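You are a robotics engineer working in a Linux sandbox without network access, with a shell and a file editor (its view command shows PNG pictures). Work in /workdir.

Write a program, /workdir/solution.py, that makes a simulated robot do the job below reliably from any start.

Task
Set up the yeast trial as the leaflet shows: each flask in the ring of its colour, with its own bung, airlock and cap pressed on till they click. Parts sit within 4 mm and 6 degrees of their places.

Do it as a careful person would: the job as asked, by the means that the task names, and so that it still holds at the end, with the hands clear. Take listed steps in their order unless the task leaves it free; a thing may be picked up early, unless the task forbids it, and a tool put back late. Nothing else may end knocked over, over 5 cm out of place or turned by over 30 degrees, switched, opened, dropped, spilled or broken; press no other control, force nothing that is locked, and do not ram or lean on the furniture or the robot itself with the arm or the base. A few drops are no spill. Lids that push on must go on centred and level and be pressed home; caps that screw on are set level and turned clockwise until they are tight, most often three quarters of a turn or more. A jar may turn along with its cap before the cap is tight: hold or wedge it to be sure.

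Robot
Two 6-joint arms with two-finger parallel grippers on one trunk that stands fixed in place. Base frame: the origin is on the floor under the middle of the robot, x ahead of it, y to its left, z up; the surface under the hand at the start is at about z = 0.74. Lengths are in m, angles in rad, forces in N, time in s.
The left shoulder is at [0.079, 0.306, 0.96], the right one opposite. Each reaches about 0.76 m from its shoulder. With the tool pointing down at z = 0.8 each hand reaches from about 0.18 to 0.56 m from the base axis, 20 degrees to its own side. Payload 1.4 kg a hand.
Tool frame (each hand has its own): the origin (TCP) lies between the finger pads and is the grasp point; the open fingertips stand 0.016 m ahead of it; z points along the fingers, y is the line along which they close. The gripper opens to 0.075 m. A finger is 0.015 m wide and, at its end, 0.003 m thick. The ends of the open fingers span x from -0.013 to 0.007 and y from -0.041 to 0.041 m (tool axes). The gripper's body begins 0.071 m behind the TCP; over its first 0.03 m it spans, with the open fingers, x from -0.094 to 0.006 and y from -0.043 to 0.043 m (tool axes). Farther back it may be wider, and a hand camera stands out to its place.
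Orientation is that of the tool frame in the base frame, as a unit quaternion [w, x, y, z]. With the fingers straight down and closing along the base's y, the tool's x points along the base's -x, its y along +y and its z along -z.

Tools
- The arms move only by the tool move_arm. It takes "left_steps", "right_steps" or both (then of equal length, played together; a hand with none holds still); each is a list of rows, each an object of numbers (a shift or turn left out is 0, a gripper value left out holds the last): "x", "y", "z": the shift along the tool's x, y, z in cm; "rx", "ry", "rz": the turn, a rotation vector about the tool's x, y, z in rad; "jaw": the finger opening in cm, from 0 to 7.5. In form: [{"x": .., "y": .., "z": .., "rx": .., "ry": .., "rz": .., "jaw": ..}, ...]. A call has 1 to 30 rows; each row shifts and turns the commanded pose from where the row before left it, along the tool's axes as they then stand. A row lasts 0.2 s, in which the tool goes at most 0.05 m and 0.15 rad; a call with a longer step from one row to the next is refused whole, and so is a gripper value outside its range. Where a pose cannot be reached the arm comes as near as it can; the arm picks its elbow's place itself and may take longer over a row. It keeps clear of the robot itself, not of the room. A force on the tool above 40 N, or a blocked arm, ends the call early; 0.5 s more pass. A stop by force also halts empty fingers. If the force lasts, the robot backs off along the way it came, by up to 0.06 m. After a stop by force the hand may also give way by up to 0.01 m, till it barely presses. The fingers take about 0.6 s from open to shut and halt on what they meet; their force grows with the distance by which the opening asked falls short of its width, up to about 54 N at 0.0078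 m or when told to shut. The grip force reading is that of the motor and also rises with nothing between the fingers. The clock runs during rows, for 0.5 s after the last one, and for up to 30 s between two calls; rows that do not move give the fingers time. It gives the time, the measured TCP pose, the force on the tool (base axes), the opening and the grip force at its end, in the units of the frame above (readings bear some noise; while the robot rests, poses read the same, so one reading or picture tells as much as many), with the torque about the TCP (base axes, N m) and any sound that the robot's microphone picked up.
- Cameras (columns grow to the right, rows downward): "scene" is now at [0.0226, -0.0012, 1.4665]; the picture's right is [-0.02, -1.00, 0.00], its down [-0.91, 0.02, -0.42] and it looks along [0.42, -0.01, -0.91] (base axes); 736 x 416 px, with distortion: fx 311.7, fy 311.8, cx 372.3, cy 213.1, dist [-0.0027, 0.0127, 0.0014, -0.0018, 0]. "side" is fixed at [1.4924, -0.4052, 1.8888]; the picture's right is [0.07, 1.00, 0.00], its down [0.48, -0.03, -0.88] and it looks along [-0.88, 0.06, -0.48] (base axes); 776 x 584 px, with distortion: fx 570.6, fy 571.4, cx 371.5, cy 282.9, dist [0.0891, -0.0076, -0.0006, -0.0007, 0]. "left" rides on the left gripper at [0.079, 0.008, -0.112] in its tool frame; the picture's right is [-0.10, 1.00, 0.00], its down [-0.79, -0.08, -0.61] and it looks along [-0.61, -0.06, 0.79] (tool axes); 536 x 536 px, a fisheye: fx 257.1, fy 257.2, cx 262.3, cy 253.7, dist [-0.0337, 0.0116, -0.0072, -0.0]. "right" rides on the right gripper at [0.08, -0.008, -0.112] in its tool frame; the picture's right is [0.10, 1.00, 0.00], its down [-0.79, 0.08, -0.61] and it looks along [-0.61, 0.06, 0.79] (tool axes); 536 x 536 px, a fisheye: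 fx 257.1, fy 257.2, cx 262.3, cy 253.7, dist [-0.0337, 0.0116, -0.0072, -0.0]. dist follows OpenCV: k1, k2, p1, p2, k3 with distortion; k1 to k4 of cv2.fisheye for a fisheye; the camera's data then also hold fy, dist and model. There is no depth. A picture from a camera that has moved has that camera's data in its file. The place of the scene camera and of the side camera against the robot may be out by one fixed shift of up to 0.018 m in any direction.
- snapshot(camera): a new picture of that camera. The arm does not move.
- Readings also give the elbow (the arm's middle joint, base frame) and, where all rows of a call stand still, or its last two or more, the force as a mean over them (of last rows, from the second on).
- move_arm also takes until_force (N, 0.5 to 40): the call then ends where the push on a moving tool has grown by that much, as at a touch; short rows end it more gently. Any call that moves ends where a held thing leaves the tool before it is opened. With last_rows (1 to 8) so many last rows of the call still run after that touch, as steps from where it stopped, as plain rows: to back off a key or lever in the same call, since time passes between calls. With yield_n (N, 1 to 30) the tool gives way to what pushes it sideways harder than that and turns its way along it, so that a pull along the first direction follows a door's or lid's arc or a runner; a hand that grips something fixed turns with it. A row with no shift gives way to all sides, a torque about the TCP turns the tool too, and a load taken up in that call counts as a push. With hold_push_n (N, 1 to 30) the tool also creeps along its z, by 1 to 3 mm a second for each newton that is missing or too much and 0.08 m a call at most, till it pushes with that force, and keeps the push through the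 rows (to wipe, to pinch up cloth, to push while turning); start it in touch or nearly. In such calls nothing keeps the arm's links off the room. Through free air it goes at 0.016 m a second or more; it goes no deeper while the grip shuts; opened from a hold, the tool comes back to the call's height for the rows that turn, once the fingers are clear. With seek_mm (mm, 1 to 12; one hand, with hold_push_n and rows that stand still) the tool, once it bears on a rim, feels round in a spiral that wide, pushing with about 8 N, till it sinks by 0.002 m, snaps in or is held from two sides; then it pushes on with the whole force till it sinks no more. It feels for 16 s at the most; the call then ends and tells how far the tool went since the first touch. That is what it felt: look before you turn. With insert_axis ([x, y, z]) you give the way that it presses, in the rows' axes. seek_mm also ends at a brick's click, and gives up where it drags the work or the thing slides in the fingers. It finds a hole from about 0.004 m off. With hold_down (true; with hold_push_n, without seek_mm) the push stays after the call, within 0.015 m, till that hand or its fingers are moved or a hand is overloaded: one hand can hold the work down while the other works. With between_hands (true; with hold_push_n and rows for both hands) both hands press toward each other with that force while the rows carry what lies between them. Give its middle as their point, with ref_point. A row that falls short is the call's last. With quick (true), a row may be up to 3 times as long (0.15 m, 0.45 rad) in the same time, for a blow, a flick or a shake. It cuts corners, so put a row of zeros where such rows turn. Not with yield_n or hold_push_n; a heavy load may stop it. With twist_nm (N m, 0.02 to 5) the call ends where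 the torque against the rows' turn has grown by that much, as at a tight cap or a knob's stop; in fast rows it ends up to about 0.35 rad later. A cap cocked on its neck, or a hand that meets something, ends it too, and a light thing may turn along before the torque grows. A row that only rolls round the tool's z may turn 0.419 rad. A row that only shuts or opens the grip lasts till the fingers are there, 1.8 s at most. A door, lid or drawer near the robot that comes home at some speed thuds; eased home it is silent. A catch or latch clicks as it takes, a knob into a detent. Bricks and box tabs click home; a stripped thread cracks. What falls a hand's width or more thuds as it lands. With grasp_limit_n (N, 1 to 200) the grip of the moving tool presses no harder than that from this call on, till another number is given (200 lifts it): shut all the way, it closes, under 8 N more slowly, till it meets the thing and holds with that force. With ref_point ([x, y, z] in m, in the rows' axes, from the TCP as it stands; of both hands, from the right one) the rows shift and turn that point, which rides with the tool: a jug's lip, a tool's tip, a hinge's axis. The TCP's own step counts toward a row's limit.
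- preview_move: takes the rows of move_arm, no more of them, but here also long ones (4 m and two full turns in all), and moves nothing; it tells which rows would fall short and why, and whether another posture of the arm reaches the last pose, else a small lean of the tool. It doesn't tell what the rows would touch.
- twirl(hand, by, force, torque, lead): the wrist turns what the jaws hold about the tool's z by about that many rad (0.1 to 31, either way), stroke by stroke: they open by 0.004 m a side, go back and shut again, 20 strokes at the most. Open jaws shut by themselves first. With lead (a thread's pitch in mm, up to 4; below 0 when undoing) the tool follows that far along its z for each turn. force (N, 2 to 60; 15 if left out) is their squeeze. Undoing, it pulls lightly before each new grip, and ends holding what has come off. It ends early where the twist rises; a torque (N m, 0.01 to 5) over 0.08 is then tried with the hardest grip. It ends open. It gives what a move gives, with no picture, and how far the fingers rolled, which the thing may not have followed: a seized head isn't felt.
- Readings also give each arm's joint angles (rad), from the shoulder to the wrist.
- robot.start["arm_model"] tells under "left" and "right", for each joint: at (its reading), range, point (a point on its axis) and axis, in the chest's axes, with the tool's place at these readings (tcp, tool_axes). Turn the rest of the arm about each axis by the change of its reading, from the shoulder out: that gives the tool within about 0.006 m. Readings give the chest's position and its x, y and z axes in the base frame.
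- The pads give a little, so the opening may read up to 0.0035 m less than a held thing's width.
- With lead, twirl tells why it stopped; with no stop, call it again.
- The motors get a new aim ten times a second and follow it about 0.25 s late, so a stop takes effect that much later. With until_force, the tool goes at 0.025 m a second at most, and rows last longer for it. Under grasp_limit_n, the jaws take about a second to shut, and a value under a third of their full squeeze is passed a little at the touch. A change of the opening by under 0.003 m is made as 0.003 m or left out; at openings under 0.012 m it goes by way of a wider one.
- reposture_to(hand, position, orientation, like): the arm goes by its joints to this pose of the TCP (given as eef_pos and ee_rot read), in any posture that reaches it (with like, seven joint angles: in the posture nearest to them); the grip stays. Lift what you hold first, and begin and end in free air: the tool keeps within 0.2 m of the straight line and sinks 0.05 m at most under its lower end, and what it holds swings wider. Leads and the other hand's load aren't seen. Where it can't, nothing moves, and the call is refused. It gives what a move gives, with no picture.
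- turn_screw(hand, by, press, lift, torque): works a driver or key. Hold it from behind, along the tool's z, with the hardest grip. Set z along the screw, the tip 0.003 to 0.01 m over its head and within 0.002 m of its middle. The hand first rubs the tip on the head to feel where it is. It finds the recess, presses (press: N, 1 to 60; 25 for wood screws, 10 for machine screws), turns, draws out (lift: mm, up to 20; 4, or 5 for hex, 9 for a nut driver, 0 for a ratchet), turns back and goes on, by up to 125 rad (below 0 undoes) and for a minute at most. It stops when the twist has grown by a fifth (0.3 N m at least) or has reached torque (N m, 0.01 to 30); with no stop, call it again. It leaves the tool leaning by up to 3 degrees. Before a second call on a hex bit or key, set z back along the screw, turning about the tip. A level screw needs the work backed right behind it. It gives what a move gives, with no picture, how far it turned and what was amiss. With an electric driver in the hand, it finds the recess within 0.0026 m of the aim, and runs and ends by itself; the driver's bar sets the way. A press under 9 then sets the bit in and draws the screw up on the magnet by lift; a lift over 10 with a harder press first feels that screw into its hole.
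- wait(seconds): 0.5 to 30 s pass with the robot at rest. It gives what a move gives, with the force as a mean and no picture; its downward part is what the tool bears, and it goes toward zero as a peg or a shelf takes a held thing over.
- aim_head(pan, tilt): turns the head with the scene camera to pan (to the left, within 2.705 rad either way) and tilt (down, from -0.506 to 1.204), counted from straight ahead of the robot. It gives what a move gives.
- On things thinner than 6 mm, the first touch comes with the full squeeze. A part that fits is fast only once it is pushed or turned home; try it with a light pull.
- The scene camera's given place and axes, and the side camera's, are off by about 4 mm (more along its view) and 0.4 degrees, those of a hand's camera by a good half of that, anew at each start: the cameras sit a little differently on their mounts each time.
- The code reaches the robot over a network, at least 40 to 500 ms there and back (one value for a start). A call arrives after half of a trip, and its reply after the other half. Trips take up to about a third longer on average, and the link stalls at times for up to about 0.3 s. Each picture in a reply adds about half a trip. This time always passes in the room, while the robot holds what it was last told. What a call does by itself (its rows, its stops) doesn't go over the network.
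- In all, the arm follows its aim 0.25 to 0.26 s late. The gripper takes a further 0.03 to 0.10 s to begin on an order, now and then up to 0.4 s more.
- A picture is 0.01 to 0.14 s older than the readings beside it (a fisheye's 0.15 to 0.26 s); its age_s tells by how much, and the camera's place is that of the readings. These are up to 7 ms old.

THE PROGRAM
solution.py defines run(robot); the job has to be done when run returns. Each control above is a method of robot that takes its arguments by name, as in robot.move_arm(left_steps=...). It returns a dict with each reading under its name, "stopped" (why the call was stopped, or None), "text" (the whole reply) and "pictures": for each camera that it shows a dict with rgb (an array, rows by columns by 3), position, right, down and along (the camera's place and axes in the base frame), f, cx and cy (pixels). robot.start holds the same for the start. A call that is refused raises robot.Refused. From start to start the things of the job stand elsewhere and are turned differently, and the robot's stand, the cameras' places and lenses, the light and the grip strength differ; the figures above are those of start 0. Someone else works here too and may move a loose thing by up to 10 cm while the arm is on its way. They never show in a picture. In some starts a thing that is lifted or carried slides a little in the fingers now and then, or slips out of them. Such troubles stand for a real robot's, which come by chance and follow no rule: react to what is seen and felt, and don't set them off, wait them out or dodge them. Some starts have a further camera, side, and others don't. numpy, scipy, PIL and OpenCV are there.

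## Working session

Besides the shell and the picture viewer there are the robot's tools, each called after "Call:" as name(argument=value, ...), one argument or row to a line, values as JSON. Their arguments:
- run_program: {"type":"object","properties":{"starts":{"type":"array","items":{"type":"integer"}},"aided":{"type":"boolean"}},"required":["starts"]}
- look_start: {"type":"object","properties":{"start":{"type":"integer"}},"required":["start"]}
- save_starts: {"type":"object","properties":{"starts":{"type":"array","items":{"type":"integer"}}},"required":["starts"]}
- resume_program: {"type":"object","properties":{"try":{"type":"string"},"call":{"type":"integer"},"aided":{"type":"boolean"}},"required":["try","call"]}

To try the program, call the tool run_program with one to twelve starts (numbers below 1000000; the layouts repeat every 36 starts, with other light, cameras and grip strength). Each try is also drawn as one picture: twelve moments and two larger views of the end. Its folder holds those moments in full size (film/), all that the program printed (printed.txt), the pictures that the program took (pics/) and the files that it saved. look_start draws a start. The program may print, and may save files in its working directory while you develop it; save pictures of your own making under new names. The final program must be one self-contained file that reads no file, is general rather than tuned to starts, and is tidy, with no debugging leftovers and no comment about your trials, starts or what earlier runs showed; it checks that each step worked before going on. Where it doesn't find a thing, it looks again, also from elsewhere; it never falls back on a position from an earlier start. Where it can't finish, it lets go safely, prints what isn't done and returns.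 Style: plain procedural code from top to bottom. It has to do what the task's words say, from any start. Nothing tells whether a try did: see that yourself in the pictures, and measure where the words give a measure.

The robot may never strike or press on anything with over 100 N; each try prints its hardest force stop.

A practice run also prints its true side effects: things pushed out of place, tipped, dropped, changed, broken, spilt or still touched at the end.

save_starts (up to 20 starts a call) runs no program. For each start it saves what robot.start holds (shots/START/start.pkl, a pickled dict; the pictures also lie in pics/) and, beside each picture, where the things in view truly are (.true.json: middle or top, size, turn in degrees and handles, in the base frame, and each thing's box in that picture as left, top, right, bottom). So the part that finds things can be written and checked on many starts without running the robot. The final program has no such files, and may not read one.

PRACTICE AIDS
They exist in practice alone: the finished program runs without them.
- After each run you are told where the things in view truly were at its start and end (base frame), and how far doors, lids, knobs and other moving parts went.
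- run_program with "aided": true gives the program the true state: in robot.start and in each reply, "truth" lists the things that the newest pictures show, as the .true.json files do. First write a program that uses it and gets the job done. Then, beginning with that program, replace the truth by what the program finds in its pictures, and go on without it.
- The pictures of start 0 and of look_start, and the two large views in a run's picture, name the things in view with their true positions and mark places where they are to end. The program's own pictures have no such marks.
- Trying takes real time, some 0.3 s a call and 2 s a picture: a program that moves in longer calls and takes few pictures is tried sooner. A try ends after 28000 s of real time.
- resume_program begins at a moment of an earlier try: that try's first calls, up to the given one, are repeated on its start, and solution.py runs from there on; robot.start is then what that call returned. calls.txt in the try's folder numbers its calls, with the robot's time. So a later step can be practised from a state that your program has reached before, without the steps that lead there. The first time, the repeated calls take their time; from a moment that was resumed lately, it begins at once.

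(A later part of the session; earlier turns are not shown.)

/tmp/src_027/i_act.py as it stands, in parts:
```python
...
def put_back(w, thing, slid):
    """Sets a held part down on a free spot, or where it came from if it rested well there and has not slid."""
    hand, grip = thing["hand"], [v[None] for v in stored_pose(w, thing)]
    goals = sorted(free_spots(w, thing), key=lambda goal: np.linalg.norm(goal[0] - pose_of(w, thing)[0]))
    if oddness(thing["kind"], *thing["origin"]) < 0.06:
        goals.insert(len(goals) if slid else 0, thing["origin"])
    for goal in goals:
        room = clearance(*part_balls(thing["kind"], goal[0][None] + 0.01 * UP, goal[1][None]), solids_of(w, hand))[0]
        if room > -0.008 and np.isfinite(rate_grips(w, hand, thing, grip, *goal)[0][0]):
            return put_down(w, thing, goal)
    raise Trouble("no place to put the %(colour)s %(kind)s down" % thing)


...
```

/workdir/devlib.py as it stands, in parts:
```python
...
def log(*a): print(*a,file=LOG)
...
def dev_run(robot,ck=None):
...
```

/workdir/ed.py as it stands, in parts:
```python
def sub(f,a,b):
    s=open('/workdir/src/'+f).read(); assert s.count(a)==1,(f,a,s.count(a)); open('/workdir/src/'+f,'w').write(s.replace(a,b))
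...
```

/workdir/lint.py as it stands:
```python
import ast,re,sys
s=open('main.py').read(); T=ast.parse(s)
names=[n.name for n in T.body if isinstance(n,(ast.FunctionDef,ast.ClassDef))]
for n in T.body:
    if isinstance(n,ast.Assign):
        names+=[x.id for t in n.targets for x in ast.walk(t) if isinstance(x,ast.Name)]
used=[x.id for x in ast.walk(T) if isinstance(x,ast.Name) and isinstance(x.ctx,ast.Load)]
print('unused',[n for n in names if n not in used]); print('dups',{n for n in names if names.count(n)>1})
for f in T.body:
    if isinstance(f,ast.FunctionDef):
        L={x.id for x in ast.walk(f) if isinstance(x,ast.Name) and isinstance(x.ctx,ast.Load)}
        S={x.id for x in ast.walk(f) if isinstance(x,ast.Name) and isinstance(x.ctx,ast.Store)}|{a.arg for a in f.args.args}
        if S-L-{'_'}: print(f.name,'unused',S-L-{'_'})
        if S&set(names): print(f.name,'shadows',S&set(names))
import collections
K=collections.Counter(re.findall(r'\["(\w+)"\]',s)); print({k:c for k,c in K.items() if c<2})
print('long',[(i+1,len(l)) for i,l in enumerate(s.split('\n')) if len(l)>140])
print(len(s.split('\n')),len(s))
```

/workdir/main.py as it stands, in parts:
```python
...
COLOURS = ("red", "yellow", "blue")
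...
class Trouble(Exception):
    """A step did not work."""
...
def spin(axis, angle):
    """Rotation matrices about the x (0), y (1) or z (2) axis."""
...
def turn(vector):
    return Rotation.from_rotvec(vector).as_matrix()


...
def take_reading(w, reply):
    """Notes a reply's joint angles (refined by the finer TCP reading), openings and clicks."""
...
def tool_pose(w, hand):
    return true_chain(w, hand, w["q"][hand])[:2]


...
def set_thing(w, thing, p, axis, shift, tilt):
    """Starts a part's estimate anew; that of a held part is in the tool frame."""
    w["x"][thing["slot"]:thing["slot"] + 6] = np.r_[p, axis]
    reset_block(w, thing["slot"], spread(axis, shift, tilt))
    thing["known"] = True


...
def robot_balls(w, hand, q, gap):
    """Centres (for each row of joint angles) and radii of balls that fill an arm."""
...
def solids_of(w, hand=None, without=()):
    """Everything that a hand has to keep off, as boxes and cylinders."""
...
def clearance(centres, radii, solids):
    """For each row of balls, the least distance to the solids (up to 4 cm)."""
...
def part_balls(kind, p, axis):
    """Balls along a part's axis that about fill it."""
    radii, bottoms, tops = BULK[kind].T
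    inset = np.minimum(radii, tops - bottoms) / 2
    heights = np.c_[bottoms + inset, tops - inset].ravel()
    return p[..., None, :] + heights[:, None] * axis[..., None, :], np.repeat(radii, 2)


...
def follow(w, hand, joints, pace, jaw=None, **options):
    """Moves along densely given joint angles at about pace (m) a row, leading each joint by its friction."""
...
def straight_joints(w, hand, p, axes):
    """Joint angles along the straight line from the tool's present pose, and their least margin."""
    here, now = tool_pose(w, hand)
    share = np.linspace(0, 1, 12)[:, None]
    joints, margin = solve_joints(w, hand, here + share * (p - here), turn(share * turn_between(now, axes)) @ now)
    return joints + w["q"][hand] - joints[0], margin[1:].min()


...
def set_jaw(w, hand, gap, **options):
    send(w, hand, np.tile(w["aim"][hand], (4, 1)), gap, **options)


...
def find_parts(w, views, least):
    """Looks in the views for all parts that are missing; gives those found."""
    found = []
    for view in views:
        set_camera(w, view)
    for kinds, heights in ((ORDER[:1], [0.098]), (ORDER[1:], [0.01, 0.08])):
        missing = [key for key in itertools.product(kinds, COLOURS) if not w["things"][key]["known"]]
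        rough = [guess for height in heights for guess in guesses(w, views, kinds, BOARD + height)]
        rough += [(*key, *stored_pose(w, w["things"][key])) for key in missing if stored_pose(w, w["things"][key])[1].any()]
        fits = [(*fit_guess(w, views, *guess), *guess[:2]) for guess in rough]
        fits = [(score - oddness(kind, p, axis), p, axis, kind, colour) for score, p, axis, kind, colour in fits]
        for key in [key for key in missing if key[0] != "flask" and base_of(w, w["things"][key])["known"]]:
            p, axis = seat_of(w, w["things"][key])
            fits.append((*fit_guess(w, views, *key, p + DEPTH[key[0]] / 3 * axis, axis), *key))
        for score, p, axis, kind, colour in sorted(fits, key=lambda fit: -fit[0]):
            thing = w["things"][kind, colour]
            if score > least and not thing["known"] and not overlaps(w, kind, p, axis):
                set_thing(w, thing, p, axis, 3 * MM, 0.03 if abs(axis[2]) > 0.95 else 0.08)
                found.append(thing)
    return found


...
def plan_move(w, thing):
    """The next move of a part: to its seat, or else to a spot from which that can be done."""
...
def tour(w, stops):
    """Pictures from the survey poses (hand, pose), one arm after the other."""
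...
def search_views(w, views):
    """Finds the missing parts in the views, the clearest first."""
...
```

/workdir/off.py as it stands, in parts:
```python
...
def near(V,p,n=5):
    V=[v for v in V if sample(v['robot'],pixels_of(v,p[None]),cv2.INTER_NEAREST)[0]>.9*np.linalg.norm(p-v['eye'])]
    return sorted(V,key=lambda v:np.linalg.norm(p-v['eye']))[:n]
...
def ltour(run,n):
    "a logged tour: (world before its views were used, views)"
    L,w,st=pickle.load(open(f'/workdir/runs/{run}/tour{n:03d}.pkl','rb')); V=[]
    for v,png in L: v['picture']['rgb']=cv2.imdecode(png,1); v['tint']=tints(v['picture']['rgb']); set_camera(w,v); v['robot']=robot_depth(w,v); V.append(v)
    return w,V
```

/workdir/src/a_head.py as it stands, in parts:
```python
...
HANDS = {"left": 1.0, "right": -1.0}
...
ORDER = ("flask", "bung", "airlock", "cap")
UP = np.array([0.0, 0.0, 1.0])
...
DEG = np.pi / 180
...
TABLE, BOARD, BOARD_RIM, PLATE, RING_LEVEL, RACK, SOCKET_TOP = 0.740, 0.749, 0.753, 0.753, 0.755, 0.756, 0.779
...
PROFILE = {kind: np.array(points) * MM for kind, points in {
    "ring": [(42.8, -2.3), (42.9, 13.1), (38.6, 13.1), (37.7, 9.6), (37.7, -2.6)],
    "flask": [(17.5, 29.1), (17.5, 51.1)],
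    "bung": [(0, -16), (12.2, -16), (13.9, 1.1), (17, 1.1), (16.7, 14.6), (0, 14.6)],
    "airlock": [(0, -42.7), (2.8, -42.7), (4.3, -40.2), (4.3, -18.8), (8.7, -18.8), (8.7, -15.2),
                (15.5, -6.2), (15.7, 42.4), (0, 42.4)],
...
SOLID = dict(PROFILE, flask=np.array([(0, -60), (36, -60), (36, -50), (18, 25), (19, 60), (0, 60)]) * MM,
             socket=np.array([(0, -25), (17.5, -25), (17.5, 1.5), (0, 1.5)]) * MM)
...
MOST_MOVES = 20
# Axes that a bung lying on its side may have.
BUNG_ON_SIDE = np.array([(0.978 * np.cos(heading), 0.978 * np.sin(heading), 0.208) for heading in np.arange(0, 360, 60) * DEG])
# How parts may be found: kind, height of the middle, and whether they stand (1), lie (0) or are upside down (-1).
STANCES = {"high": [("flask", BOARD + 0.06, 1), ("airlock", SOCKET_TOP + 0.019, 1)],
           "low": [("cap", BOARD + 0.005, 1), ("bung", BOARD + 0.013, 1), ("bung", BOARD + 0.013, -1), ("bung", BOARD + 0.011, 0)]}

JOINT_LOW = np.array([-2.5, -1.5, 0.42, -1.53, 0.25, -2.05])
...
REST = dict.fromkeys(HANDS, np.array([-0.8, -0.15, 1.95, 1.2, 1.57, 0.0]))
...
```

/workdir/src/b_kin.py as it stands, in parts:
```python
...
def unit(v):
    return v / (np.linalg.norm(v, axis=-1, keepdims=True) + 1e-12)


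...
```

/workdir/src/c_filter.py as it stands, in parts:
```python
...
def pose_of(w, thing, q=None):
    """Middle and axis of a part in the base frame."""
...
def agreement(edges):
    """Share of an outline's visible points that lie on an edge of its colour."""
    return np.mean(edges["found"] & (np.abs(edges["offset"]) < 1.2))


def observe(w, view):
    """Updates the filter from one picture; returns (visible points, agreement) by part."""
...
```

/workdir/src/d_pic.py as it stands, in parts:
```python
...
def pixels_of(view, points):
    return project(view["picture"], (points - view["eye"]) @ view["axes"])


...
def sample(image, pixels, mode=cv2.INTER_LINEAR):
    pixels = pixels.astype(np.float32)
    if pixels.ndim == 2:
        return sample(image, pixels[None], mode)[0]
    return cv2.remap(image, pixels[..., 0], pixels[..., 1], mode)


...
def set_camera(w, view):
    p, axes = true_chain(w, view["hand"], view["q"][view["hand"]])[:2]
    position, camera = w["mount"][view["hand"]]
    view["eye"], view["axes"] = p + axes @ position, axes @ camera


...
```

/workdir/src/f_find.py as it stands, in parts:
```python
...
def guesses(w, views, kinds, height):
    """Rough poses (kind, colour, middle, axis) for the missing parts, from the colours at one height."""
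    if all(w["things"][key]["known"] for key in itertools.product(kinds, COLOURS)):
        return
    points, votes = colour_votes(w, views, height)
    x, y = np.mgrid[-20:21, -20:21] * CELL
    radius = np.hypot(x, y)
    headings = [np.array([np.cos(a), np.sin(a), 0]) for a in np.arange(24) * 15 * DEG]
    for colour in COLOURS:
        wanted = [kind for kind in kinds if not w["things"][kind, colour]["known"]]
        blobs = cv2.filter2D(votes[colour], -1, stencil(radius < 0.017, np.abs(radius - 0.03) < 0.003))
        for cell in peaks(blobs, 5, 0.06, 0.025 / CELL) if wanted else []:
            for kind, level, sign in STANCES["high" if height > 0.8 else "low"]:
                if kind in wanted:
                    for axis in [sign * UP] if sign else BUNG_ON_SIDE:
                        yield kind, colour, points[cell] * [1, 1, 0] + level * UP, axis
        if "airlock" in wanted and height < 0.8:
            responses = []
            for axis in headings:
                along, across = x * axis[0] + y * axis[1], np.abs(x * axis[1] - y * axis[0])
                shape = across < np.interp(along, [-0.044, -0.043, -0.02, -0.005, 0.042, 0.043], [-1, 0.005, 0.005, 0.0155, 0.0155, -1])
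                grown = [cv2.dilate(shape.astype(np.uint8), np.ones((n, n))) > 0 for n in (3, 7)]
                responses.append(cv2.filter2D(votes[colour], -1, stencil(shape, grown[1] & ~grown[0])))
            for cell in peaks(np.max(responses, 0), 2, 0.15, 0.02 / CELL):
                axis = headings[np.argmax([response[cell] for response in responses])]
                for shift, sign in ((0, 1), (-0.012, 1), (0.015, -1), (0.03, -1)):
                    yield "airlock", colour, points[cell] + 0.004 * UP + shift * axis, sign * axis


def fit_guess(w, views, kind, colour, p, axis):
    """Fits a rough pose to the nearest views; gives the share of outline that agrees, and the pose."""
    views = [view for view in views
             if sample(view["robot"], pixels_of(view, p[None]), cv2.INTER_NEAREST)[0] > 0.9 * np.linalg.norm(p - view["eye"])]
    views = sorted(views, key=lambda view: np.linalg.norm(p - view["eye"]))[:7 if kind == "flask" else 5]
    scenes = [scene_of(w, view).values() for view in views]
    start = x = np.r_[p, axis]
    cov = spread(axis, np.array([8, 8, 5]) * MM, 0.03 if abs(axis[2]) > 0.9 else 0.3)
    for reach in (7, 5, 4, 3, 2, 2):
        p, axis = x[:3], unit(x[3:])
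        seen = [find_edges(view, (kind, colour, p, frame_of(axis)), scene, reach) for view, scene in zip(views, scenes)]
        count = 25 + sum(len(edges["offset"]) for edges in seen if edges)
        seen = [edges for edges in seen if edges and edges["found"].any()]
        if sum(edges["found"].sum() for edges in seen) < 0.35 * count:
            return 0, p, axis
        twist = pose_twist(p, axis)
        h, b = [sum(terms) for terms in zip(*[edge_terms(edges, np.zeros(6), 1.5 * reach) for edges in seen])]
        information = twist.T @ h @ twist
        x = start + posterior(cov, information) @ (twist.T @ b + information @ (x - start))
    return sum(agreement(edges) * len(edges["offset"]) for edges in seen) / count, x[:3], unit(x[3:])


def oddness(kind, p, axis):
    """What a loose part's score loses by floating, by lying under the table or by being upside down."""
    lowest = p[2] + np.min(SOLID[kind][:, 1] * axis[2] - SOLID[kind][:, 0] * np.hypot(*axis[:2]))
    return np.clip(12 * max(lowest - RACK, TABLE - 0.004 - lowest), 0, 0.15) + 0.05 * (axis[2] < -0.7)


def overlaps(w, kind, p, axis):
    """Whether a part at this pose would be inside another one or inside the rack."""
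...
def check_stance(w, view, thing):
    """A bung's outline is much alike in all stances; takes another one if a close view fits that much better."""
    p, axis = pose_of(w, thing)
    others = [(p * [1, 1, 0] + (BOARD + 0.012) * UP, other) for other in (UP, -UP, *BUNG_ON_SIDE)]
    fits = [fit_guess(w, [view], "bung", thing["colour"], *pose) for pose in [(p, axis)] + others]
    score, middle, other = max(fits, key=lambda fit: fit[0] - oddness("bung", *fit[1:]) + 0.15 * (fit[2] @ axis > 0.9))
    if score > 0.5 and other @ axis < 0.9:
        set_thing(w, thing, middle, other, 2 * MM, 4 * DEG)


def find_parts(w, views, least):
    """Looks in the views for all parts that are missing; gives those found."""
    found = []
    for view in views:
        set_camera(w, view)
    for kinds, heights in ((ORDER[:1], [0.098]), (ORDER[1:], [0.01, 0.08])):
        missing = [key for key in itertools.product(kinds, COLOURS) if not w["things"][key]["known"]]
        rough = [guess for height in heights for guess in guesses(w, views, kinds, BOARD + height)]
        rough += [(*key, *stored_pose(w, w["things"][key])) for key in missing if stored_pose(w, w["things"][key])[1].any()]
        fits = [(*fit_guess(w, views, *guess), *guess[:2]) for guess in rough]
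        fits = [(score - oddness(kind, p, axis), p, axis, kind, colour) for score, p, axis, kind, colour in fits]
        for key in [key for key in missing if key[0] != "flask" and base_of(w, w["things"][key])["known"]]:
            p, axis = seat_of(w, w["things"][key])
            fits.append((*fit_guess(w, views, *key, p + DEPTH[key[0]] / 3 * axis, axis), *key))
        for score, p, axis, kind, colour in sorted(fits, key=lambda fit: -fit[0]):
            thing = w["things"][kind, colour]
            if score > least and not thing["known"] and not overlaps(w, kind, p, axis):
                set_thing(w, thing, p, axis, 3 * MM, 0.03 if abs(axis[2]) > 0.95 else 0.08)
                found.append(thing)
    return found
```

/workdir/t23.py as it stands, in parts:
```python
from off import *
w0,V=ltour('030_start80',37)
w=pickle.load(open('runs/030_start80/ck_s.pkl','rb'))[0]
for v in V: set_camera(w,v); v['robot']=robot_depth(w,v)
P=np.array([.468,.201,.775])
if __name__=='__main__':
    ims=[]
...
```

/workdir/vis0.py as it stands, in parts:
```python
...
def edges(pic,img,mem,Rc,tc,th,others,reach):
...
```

View /workdir/view/s.png

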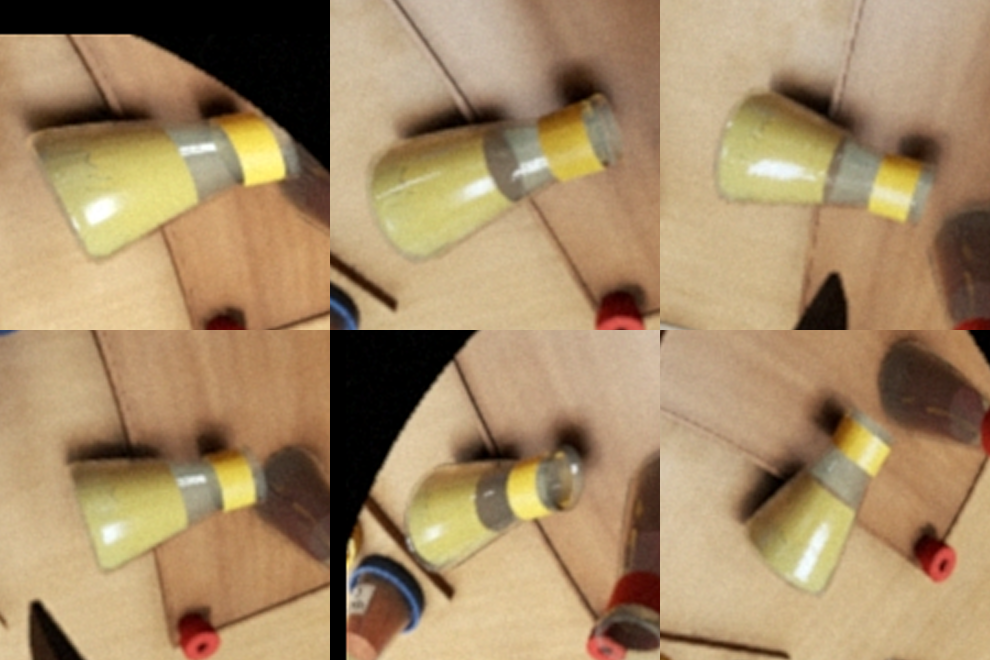

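```bash
cd /workdir && export OPENBLAS_NUM_THREADS=1; python - <<'E'
from ed import *
sub('a_head.py','''# Axes that a bung lying on its side may have.
BUNG_ON_SIDE = np.array([(0.978 * np.cos(heading), 0.978 * np.sin(heading), 0.208) for heading in np.arange(0, 360, 60) * DEG])
# How parts may be found: kind, height of the middle, and whether they stand (1), lie (0) or are upside down (-1).
STANCES = {"high": [("flask", BOARD + 0.06, 1), ("airlock", SOCKET_TOP + 0.019, 1)],
           "low": [("cap", BOARD + 0.005, 1), ("bung", BOARD + 0.013, 1), ("bung", BOARD + 0.013, -1), ("bung", BOARD + 0.011, 0)]}
''','''# Axes that a part lying on its side may have.
ON_SIDE = {kind: np.array([(np.cos(rise) * np.cos(heading), np.cos(rise) * np.sin(heading), np.sin(rise))
                           for heading in np.arange(0, 360, step) * DEG])
           for kind, rise, step in (("bung", 12 * DEG, 60), ("flask", -6 * DEG, 30))}
# How parts may be found: kind, height of the middle, and the axes that they may have there.
STANCES = {"high": [("flask", BOARD + 0.06, [UP]), ("airlock", SOCKET_TOP + 0.019, [UP])],
           "low": [("cap", BOARD + 0.005, [UP]), ("bung", BOARD + 0.013, [UP, -UP]),
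                   ("bung", BOARD + 0.011, ON_SIDE["bung"]), ("flask", BOARD + 0.026, ON_SIDE["flask"])]}
''')
sub('f_find.py','''            for kind, level, sign in STANCES["high" if height > 0.8 else "low"]:
                if kind in wanted:
                    for axis in [sign * UP] if sign else BUNG_ON_SIDE:
                        yield kind, colour, points[cell] * [1, 1, 0] + level * UP, axis
''','''            for kind, level, axes in STANCES["high" if height > 0.8 else "low"]:
                for axis in axes if kind in wanted else []:
                    yield kind, colour, (points[cell] - PROFILE[kind][:, 1].mean() * axis) * [1, 1, 0] + level * UP, axis
''')
sub('f_find.py','*BUNG_ON_SIDE)]','*ON_SIDE["bung"])]')
sub('f_find.py','''def fit_guess(w''','''def cone_contrast(views, p, axis):
    """How clearly the cone of a flask stands out at this pose (0 to 1); its band alone looks the same from both ends."""
    heights = np.linspace(-0.048, 0, 7)
    radii = np.interp(heights, SOLID["flask"][:, 1], SOLID["flask"][:, 0])
    steps = []
    for view, side in itertools.product(views, (1, -1)):
        across = side * unit(np.cross(axis, p - view["eye"]))
        points = p + heights[:, None] * axis + np.array([radii - 0.006, radii + 0.007])[..., None] * across
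        level = np.log(sample(view["picture"]["rgb"], pixels_of(view, points)) + 8.0)
        steps.append(np.linalg.norm(np.median(level[0] - level[1], 0)))
    return np.median(steps) / (np.median(steps) + 0.06)


def fit_guess(w''')
sub('f_find.py','''    return sum(agreement(edges) * len(edges["offset"]) for edges in seen) / count, x[:3], unit(x[3:])
''','''    p, axis = x[:3], unit(x[3:])
    share = sum(agreement(edges) * len(edges["offset"]) for edges in seen) / count
    return share * (cone_contrast(views, p, axis) if kind == "flask" and axis[2] < 0.7 else 1), p, axis
''')
sub('f_find.py','''((ORDER[:1], [0.098]), (ORDER[1:], [0.01, 0.08])):''','''((ORDER[:1], [0.098]), (ORDER[1:], [0.01, 0.08]), (ORDER[:1], [0.024])):''')
sub('i_act.py','''    if oddness(thing["kind"], *thing["origin"]) < 0.06:
''','''    if oddness(thing["kind"], *thing["origin"]) < 0.06 and (thing["kind"] != "flask" or thing["origin"][1][2] > 0.9):
''')
E
./build.sh; cat > t24.py <<'E'
from t23 import *
t=time.time()
for g in guesses(w,V,('flask',),BOARD+.024):
    s,p,a=fit_guess(w,V,*g)
    if s>0: print(round(s,2),round(cone_contrast(near(V,p,7),p,a),2),p,a,round(oddness('flask',p,a),2),overlaps(w,'flask',p,a))
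print(time.time()-t)
print([(x['kind'],pose_of(w,x)) for x in search_views(w,V)])
th=w['things']['flask','yellow']
for h in HANDS: w['q'][h]=REST[h]
t=time.time(); m=plan_move(w,th); print(time.time()-t,m['cost'],m['hand'],m['goal'],np.degrees(np.arctan2(-m['grip'][1][0][0],-m['grip'][1][0][2])))
E
python t24.py
```

```text
0.23 0.75 [0.43  0.243 0.804] [ 0.82  -0.013 -0.572] 0.0 False
0.16 0.59 [0.447 0.212 0.762] [0.476 0.742 0.472] 0.15 False
0.72 0.89 [0.467 0.204 0.78 ] [-0.089  0.992  0.094] 0.0 False
0.73 0.89 [0.467 0.204 0.779] [-0.093  0.991  0.097] 0.0 False
0.73 0.89 [0.467 0.204 0.779] [-0.097  0.991  0.097] 0.0 False
0.21 0.72 [0.485 0.211 0.785] [-0.566  0.822 -0.063] 0.0 False
0.11 0.49 [0.503 0.242 0.79 ] [-0.987  0.032 -0.155] 0.07 False
0.23 0.8 [0.489 0.269 0.795] [-0.654 -0.694 -0.302] 0.03 True
0.52 0.67 [0.459 0.284 0.787] [ 0.09  -0.991 -0.103] 0.0 False
0.57 0.68 [0.459 0.284 0.787] [ 0.09  -0.992 -0.088] 0.0 False
0.58 0.67 [0.459 0.284 0.787] [ 0.091 -0.992 -0.086] 0.0 False
0.22 0.48 [0.451 0.285 0.788] [ 0.318 -0.941 -0.116] 0.03 False
0.15 0.48 [0.419 0.165 0.765] [ 0.9   -0.129  0.417] 0.15 False
0.13 0.44 [0.461 0.118 0.768] [-0.098  0.979  0.176] 0.15 False
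0.07 0.35 [0.477 0.127 0.764] [-0.484  0.847  0.221] 0.15 False
0.07 0.3 [0.497 0.151 0.778] [-0.95   0.25  -0.187] 0.0 False
0.11 0.37 [0.497 0.162 0.794] [-0.876  0.015 -0.483] 0.0 False
0.08 0.4 [0.499 0.169 0.785] [-0.931 -0.165 -0.327] 0.0 False
0.18 0.82 [0.456 0.197 0.785] [-0.015 -0.976 -0.218] 0.0 False
0.24 0.85 [0.454 0.196 0.781] [ 0.08  -0.985 -0.154] 0.0 False
0.24 0.85 [0.454 0.196 0.779] [ 0.096 -0.987 -0.131] 0.0 False
0.11 0.46 [0.417 0.169 0.77 ] [ 0.951 -0.263  0.161] 0.13 False
0.25 0.95 [ 0.78  -0.241  0.779] [-0.467  0.872  0.146] 0.01 False
0.09 0.28 [ 0.751 -0.17   0.791] [ 0.415 -0.91   0.006] 0.0 False
0.07 0.33 [ 0.75  -0.171  0.789] [ 0.375 -0.92  -0.115] 0.04 False
3.889089822769165
[('flask', (array([0.467, 0.204, 0.78 ]), array([-0.094,  0.992,  0.085])))]
0.843482494354248 1.4652328822429816 left None -65.0
```

```bash
cd /workdir && export OPENBLAS_NUM_THREADS=1; python - <<'E'
from ed import *
sub('f_find.py','''        steps.append(np.linalg.norm(np.median(level[0] - level[1], 0)))
    return np.median(steps) / (np.median(steps) + 0.06)
''','''        steps.append(level[0] - level[1])
    step = np.linalg.norm(np.median(steps, (0, 1)))
    return step / (step + 0.06)
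''')
E
./build.sh; python t24.py | awk '$1>0.3' | cut -c1-120; cat > tip.py <<'E'
import sys; sys.path.insert(0,'/workdir')
import devlib, main
from main import *
from devlib import log
_insert=main.insert
def insert(w,t):
    if t['kind']=='flask' and not t.get('tipped'):
        t['tipped']=True; h=t['hand']; p,a=pose_of(w,t); tool,axes=tool_pose(w,h); rng=np.random.default_rng(int(p[0]*1e6)); S=solids_of(w,h)
        foot=p-.06*a
        for k in range(60):
            d=spin(2,rng.uniform(0,6.28))[:,0]; R=turn(np.cross(UP,d)*rng.uniform(48,60)*DEG); f2=foot-.012*UP+np.r_[rng.uniform(-.02,.02,2),0]
            T,A=f2+R@(tool-foot),R@axes; J,m=straight_joints(w,h,T,A)
            lie=clearance(*part_balls('flask',(f2*[1,1,0]+.07*d+.795*UP)[None],d[None]),S)[0]
            if m>.03 and clearance(*robot_balls(w,h,J,.075),S).min()>.005 and lie>0:
                follow(w,h,J,.015); set_jaw(w,h,.075); take_reading(w,w['robot'].wait(seconds=1.5))
                set_thing(w,t,*pose_of(w,t),.01,.1); t.update(hand=None,known=False); log('TIPPED',d); raise Trouble('tipped')
    return _insert(w,t)
main.insert=insert
main.unfinished=lambda w:[w['things']['flask',c] for c in COLOURS if not w['things']['flask',c]['home']]
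main.MOST_MOVES=10
def run(robot): devlib.dev_run(robot)
E
printf 'import sys; sys.path.insert(0,"/workdir")\nimport tip\ndef run(robot): tip.run(robot)\n' > solution.py
```

```text
0.68 0.85 [0.467 0.204 0.78 ] [-0.089  0.992  0.094] 0.0 False
0.71 0.85 [0.467 0.204 0.779] [-0.093  0.991  0.097] 0.0 False
0.71 0.85 [0.467 0.204 0.779] [-0.097  0.991  0.097] 0.0 False
0.51 0.65 [0.459 0.284 0.787] [ 0.09  -0.991 -0.103] 0.0 False
0.56 0.66 [0.459 0.284 0.787] [ 0.09  -0.992 -0.088] 0.0 False
0.56 0.65 [0.459 0.284 0.787] [ 0.091 -0.992 -0.086] 0.0 False
2.7798051834106445
[('flask', (array([0.467, 0.204, 0.78 ]), array([-0.094,  0.992,  0.085])))]
1.1014025211334229 1.4652328822429816 left None -65.0
```

Call:
run_program(
  starts=[8,2,6,11],
  aided=true,
)

```text
start 8: the program ran to its end; ended at 488 s after 300 calls; force stops 0; side effects: none; picture: runs/031_start8/film.png
truly, at the start (base frame, m): flask carrier middle [0.45, -0.013, 0.755], turned 14.0 degrees; trial flask middle [0.509, 0.314, 0.809], turned -168.0 degrees; trial flask middle [0.392, 0.25, 0.809], turned 95.0 degrees; trial flask middle [0.45, 0.408, 0.809], turned -84.0 degrees; bored bung middle [0.623, 0.226, 0.765], turned -17.0 degrees; airlock middle [0.424, -0.414, 0.765], turned -26.0 degrees; dust cap middle [0.362, -0.293, 0.757], turned -34.0 degrees; bored bung middle [0.571, 0.431, 0.765], turned 34.0 degrees; airlock middle [0.626, -0.276, 0.765], turned 87.0 degrees; dust cap middle [0.485, -0.428, 0.757], turned 35.0 degrees; bored bung middle [0.33, 0.13, 0.756], turned -19.0 degrees; airlock middle [0.612, -0.452, 0.765], turned -150.0 degrees; dust cap middle [0.355, -0.463, 0.757], turned -124.0 degrees; parts board middle [0.478, 0.328, 0.746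], turned -84.0 degrees; parts board middle [0.487, -0.353, 0.759], turned -88.0 degrees
truly, at the end (base frame, m): flask carrier middle [0.45, -0.014, 0.755], turned 14.0 degrees; trial flask middle [0.361, -0.035, 0.814], turned 47.0 degrees; trial flask middle [0.451, -0.011, 0.814], turned -55.0 degrees; trial flask middle [0.539, 0.011, 0.814], turned -107.0 degrees; bored bung middle [0.623, 0.226, 0.765], turned -17.0 degrees; airlock middle [0.424, -0.414, 0.765], turned -26.0 degrees; dust cap middle [0.362, -0.293, 0.757], turned -34.0 degrees; bored bung middle [0.572, 0.431, 0.765], turned 34.0 degrees; airlock middle [0.626, -0.276, 0.765], turned 87.0 degrees; dust cap middle [0.485, -0.428, 0.757], turned 35.0 degrees; bored bung middle [0.33, 0.13, 0.756], turned -19.0 degrees; airlock middle [0.612, -0.452, 0.765], turned -150.0 degrees; dust cap middle [0.355, -0.463, 0.757], turned -124.0 degrees; parts board middle [0.487, -0.353, 0.759], turned -88.0 degrees; parts board middle [0.478, 0.328, 0.746], turned -84.0 degrees

start 2: the program ran to its end; ended at 513 s after 328 calls; force stops 0; side effects: none; picture: runs/031_start2/film.png
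truly, at the start (base frame, m): flask carrier middle [0.521, 0.106, 0.755], turned -169.0 degrees; trial flask middle [0.614, 0.518, 0.809], turned 172.0 degrees; trial flask middle [0.576, 0.406, 0.809], turned -50.0 degrees; trial flask middle [0.522, 0.549, 0.809], turned -88.0 degrees; bored bung middle [0.368, 0.445, 0.756], turned -117.0 degrees; airlock middle [0.611, -0.037, 0.757], turned 160.0 degrees; dust cap middle [0.507, -0.209, 0.757], turned -11.0 degrees; bored bung middle [0.455, 0.512, 0.765], turned -6.0 degrees; airlock middle [0.461, 0.007, 0.756], turned -123.0 degrees; dust cap middle [0.418, -0.196, 0.757], turned -17.0 degrees; bored bung middle [0.447, 0.379, 0.765], turned 167.0 degrees; airlock middle [0.535, -0.353, 0.756], turned -42.0 degrees; dust cap middle [0.652, -0.191, 0.757], turned 26.0 degrees; parts board middle [0.547, -0.192, 0.759], turned -93.0 degrees; parts board middle [0.545, 0.467, 0.746], turned -88.0 degrees
truly, at the end (base frame, m): flask carrier middle [0.522, 0.106, 0.755], turned -169.0 degrees; trial flask middle [0.615, 0.119, 0.814], turned 31.0 degrees; trial flask middle [0.524, 0.102, 0.814], turned 159.0 degrees; trial flask middle [0.434, 0.085, 0.814], turned -131.0 degrees; bored bung middle [0.368, 0.445, 0.756], turned -117.0 degrees; airlock middle [0.611, -0.037, 0.757], turned 160.0 degrees; dust cap middle [0.507, -0.209, 0.757], turned -11.0 degrees; bored bung middle [0.455, 0.512, 0.765], turned -6.0 degrees; airlock middle [0.461, 0.007, 0.756], turned -123.0 degrees; dust cap middle [0.418, -0.196, 0.757], turned -17.0 degrees; bored bung middle [0.444, 0.38, 0.765], turned 169.0 degrees; airlock middle [0.535, -0.353, 0.756], turned -42.0 degrees; dust cap middle [0.652, -0.191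, 0.757], turned 26.0 degrees; parts board middle [0.545, 0.467, 0.746], turned -88.0 degrees; filter sheet middle [0.575, -0.637, 0.81], turned -90.0 degrees

start 6: the program ran to its end; ended at 569 s after 341 calls; force stops 0; side effects: none; picture: runs/031_start6/film.png
truly, at the start (base frame, m): flask carrier middle [0.449, -0.043, 0.755], turned -12.0 degrees; trial flask middle [0.56, 0.255, 0.809], turned 169.0 degrees; trial flask middle [0.455, 0.241, 0.809], turned -96.0 degrees; trial flask middle [0.491, 0.388, 0.809], turned 154.0 degrees; bored bung middle [0.345, 0.191, 0.765], turned 32.0 degrees; airlock middle [0.611, -0.421, 0.765], turned 113.0 degrees; dust cap middle [0.429, -0.441, 0.757], turned -119.0 degrees; bored bung middle [0.365, 0.415, 0.765], turned -103.0 degrees; airlock middle [0.348, -0.473, 0.765], turned 146.0 degrees; dust cap middle [0.491, -0.313, 0.757], turned 150.0 degrees; bored bung middle [0.387, 0.331, 0.765], turned -95.0 degrees; airlock middle [0.605, -0.249, 0.765], turned 150.0 degrees; dust cap middle [0.342, -0.268, 0.757], turned -142.0 degrees; parts board middle [0.473, 0.315, 0.746], turned -86.0 degrees; parts board middle [0.48, -0.355, 0.759], turned -87.0 degrees
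truly, at the end (base frame, m): flask carrier middle [0.45, -0.044, 0.755], turned -13.0 degrees; trial flask middle [0.36, -0.022, 0.814], turned 147.0 degrees; trial flask middle [0.452, -0.042, 0.814], turned 162.0 degrees; trial flask middle [0.541, -0.062, 0.814], turned 81.0 degrees; bored bung middle [0.345, 0.191, 0.765], turned 32.0 degrees; airlock middle [0.613, -0.416, 0.765], turned 62.0 degrees; dust cap middle [0.429, -0.441, 0.757], turned -119.0 degrees; bored bung middle [0.365, 0.415, 0.765], turned -103.0 degrees; airlock middle [0.353, -0.475, 0.765], turned -15.0 degrees; dust cap middle [0.491, -0.313, 0.757], turned 150.0 degrees; bored bung middle [0.385, 0.333, 0.765], turned -90.0 degrees; airlock middle [0.601, -0.246, 0.765], turned 140.0 degrees; dust cap middle [0.342, -0.268, 0.757], turned -142.0 degrees; parts board middle [0.48, -0.355, 0.759], turned -87.0 degrees; parts board middle [0.473, 0.315, 0.746], turned -86.0 degrees

start 11: the program ran to its end; ended at 484 s after 312 calls; force stops 0; side effects: none; picture: runs/031_start11/film.png
truly, at the start (base frame, m): flask carrier middle [0.376, 0.063, 0.755], turned -10.0 degrees; trial flask middle [0.25, 0.323, 0.809], turned 144.0 degrees; trial flask middle [0.335, 0.239, 0.809], turned -99.0 degrees; trial flask middle [0.36, 0.402, 0.809], turned -99.0 degrees; bored bung middle [0.252, 0.219, 0.765], turned 173.0 degrees; airlock middle [0.361, -0.218, 0.765], turned -22.0 degrees; dust cap middle [0.317, -0.196, 0.757], turned 78.0 degrees; bored bung middle [0.437, 0.419, 0.765], turned 131.0 degrees; airlock middle [0.531, -0.325, 0.766], turned -126.0 degrees; dust cap middle [0.36, -0.33, 0.757], turned -79.0 degrees; bored bung middle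 [0.489, 0.2, 0.765], turned 44.0 degrees; airlock middle [0.52, -0.274, 0.765], turned -134.0 degrees; dust cap middle [0.278, -0.317, 0.757], turned 179.0 degrees; parts board middle [0.392, -0.237, 0.759], turned -91.0 degrees; parts board middle [0.367, 0.317, 0.746], turned -99.0 degrees; leaflet middle [0.692, 0.148, 0.873], turned -92.0 degrees
truly, at the end (base frame, m): flask carrier middle [0.376, 0.063, 0.755], turned -10.0 degrees; trial flask middle [0.287, 0.081, 0.814], turned -41.0 degrees; trial flask middle [0.378, 0.065, 0.814], turned 92.0 degrees; trial flask middle [0.468, 0.048, 0.814], turned -123.0 degrees; bored bung middle [0.252, 0.219, 0.765], turned 173.0 degrees; airlock middle [0.361, -0.218, 0.765], turned -22.0 degrees; dust cap middle [0.317, -0.196, 0.757], turned 78.0 degrees; bored bung middle [0.437, 0.419, 0.765], turned 131.0 degrees; airlock middle [0.531, -0.325, 0.766], turned -126.0 degrees; dust cap middle [0.36, -0.33, 0.757], turned -79.0 degrees; bored bung middle [0.489, 0.2, 0.765], turned 44.0 degrees; airlock middle [0.52, -0.274, 0.765], turned -134.0 degrees; dust cap middle [0.278, -0.317, 0.757], turned 179.0 degrees; parts board middle [0.367, 0.317, 0.746], turned -99.0 degrees; parts board middle [0.392, -0.237, 0.759], turned -91.0 degrees; filter sheet middle [0.425, -0.737, 0.81], turned -90.0 degrees
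```

```bash
cd /workdir; cp /tmp/solution_027.py solution.py; for s in 8 2 6 11; do echo "--- $s"; grep -v "^CK\|lower from\|missing \[\]\|^SEARCH" runs/031_start$s/log.txt | awk '/^==/{print substr($0,1,52); n=0; next} /look#/{if(g){print substr($0,1,100); g=0}; next} /grasped/{g=1; next} /PRINT|TIPPED|missing|#/{print substr($0,1,110)}' | grep -v "again: tipped" | paste -sd' ' | sed 's/  */ /g; s/ == /\n/g' | cut -c1-330; done
```

```text
--- 8
== blue flask left gam 40 cost 0.3 gap 55 t=55.5 look#56 l fb50/0.90 [0.3mm 0.2d] ([0.449, 0.408, 0.855], 0) TIPPED [-0.64 -0.76 0. ]
blue flask left gam 50 cost 0.3 gap 55 t=134.5 look#88 l fb53/1.00 [0.5mm 0.6d] ([0.452, 0.401, 0.856], 1)
yellow flask left gam 35 cost 0.3 gap 55 t=210. look#143 l fy41/0.93 [0.4mm 0.1d] ([0.391, 0.251, 0.857], 0) TIPPED [0.13 0.99 0. ]
yellow flask left gam 75 cost 0.9 gap 55 t=260. look#178 l fy57/1.00 [0.4mm 0.4d] ([0.426, 0.334, 0.825], 100)
red flask left gam 35 cost 0.2 gap 55 t=346.9 look#234 l fr48/1.00 [0.4mm 0.2d] ([0.509, 0.315, 0.855], 1) TIPPED [-0.03 1. 0. ]
red flask left gam 75 cost 2.8 gap 55 t=398.7 look#265 l fr58/1.00 [0.6mm 0.8d] ([0.496, 0.425, 0.818], 98) PRINT All three flasks are set up.
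--- 2
== red flask left gam 50 cost 0.4 gap 55 t=51.8 look#59 l fr49/1.00 [0.2mm 0.4d] ([0.61, 0.516, 0.848], 1) TIPPED [-0.38 0.93 0. ]
yellow flask left gam 40 cost 0.3 gap 55 t=128. look#94 l fy49/0.94 [0.6mm 0.1d] ([0.573, 0.405, 0.855], 1) TIPPED [-0.66 -0.75 0. ]
yellow flask left gam 65 cost 1.2 gap 55 t=181. look#129 l rr56/0.23 fy54/1.00 [1.2mm 0.6d] ([0.476, 0.348, 0.82], 99)
blue flask left gam 35 cost 0.3 gap 55 t=260.1 look#180 l fb46/0.93 [0.5mm 0.2d] ([0.521, 0.547, 0.853], 1) TIPPED [ 0.52 -0.85 0. ]
blue flask left gam 35 cost 0.3 gap 55 t=348.6 look#243 l fb47/0.91 [0.2mm 0.4d] ([0.533, 0.561, 0.856], 4)
red flask left gam 85 cost 3.1 gap 55 t=424.5 look#290 l fr58/1.00 [0.7mm 0.2d] ([0.585, 0.615, 0.818], 97) PRINT All three flasks are set up.
--- 6
== blue flask left gam 45 cost 0.3 gap 55 t=55.7 look#59 l fb49/1.00 [0.3mm 0.4d] ([0.487, 0.388, 0.855], 1) TIPPED [-0.3 0.95 0. ]
blue flask left gam 65 cost 0.6 gap 55 t=134.3 look#91 l fb57/0.96 [0.9mm 0.3d] ([0.475, 0.483, 0.819], 109)
yellow flask left gam 35 cost 0.3 gap 55 t=221. look#146 l fy46/0.91 [0.3mm 0.3d] ([0.452, 0.242, 0.854], 1) TIPPED [-0.04 1. 0. ]
yellow flask left gam 75 cost 0.8 gap 55 t=272. look#180 l fy55/1.00 [0.7mm 1.0d] ([0.465, 0.359, 0.824], 100)
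red flask left gam 35 cost 0.2 gap 55 t=354.4 look#235 l fr46/0.98 [0.3mm 0.1d] ([0.556, 0.255, 0.852], 1) TIPPED [-0.5 0.87 0. ]
red flask left gam 85 cost 3.8 gap 55 PARK t=414 look#267 l fr73/0.96 [1.0mm 0.6d] ([0.422, 0.313, 0.82], 99)
red flask right gam 20 cost 0.4 gap 55 t=480.6 look#307 r fr42/1.00 ar61/0.30 ay31/0.16 [0.2mm 0.2d] ([0.426, -0.28, 0.856], 1) PRINT All three flasks are set up.
--- 11
== blue flask left gam 30 cost 0.3 gap 55 t=52.4 look#56 l fb45/0.91 [0.2mm 0.2d] ([0.359, 0.4, 0.857], 0) TIPPED [ 0.33 -0.94 0. ]
yellow flask left gam 25 cost 0.3 gap 55 t=128. look#89 l fy42/0.98 [0.6mm 0.4d] ([0.333, 0.241, 0.857], 0) TIPPED [0.01 1. 0. ]
blue flask left gam 80 cost 1.5 gap 55 t=177.6 look#124 l fb58/1.00 [1.1mm 0.4d] ([0.43, 0.312, 0.824], 100)
yellow flask left gam 70 cost 0.9 gap 55 t=262. look#183 l fy58/1.00 [0.8mm 0.2d] ([0.348, 0.351, 0.821], 100)
red flask left gam 20 cost 0.3 gap 55 t=343.9 look#239 l fr42/1.00 [0.3mm 0.0d] ([0.249, 0.324, 0.857], 0) TIPPED [0.1 1. 0. ]
red flask left gam 70 cost 1.4 gap 55 t=394.7 look#272 l fr58/1.00 [0.2mm 0.3d] ([0.258, 0.427, 0.822], 98) PRINT All three flasks are set up.
```

```bash
cd /workdir && export OPENBLAS_NUM_THREADS=1; cat > t25.py <<'E'
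from off import *
import re
for run in ('031_start8','031_start2','031_start6','031_start11'):
    for f in sorted(glob.glob(f'runs/{run}/tour*.pkl'))[1:]:
        n=int(re.findall(r'tour(\d+)',f)[0]); w,V=ltour(run,n)
        miss=[c for c in COLOURS if not w['things']['flask',c]['known']]
        if not V or not miss: continue
        for v in V: observe(w,v)
        for v in V: set_camera(w,v)
        F=sorted([(*fit_guess(w,V,*g),g[1]) for g in guesses(w,V,('flask',),BOARD+.024)],key=lambda x:-x[0])
        F=[(s-oddness('flask',p,a),p,a,c) for s,p,a,c in F if s>0 and not overlaps(w,'flask',p,a)]
        if not F: print(run[4:],n,len(V),miss,'none'); continue
        s,p,a,c=max(F,key=lambda x:x[0]); o=max([x[0] for x in F if x[2]@a<.9 or np.linalg.norm(x[1]-p)>.02],default=0)
        print(run[4:],n,len(V),miss,c,round(s,2),'other',round(o,2),'contrast',round(cone_contrast(near(V,p,7),p,a),2),round(cone_contrast(near(V,p,7),p+.08*a,-a),2),p,a.round(2))
E
python t25.py
```

```text
start8 71 5 ['blue'] none
start8 157 5 ['yellow'] yellow 0.73 other 0.18 contrast 0.94 0.1 [0.423 0.338 0.774] [ 0.22  0.96 -0.16]
start8 248 5 ['red'] red 0.49 other 0.22 contrast 0.68 0.2 [0.496 0.43  0.774] [-0.01  0.99 -0.17]
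start2 73 5 ['red'] red 0.51 other 0.32 contrast 0.94 0.71 [0.582 0.627 0.774] [-0.39  0.91 -0.12]
start2 108 5 ['yellow'] yellow 0.67 other 0.24 contrast 0.83 0.06 [0.477 0.354 0.772] [-0.48 -0.86 -0.17]
start2 194 5 ['blue'] none
start2 221 13 ['blue'] none
start6 73 5 ['blue'] blue 0.53 other 0.21 contrast 0.79 0.62 [0.467 0.493 0.771] [-0.38  0.88 -0.29]
start6 160 5 ['yellow'] yellow 0.64 other 0.14 contrast 0.8 0.15 [0.457 0.367 0.774] [-0.24  0.96 -0.15]
start6 250 5 ['red'] red 0.73 other 0.36 contrast 0.88 0.41 [0.417 0.32  0.773] [-0.03  0.98 -0.2 ]
start11 71 5 ['blue'] blue 0.64 other 0.11 contrast 0.85 0.47 [0.433 0.306 0.773] [ 0.38 -0.91 -0.18]
start11 103 5 ['yellow'] yellow 0.7 other 0.34 contrast 0.92 0.34 [0.351 0.347 0.772] [ 0.02  0.98 -0.17]
start11 253 5 ['red'] red 0.7 other 0.25 contrast 0.93 0.23 [0.261 0.424 0.772] [ 0.11  0.98 -0.14]
```

```bash
cd /workdir && export OPENBLAS_NUM_THREADS=1; python - <<'E'
from ed import *
sub('f_find.py','''    """Looks in the views for all parts that are missing; gives those found."""
''','''    """Looks in the views for all parts that are missing; gives those found.

    Standing flasks come first, since they hide much, and fallen ones last, since their bands look like other parts.
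    """
''')
E
./build.sh; python lint.py; python t24.py | tail -2; cp main.py solution.py; cp main.py /tmp/solution_032.py; rm -rf /tmp/src_032; cp -r src /tmp/src_032
```

```text
unused ['run']
dups set()
{'right': 1, 'down': 1, 'along': 1, 'position': 1, 'jaw': 1, 'grip': 1, 'spin': 1}
long []
2005 99033
[('flask', (array([0.467, 0.204, 0.78 ]), array([-0.094,  0.992,  0.085])))]
0.6462717056274414 1.4652328822429816 left None -65.0
```

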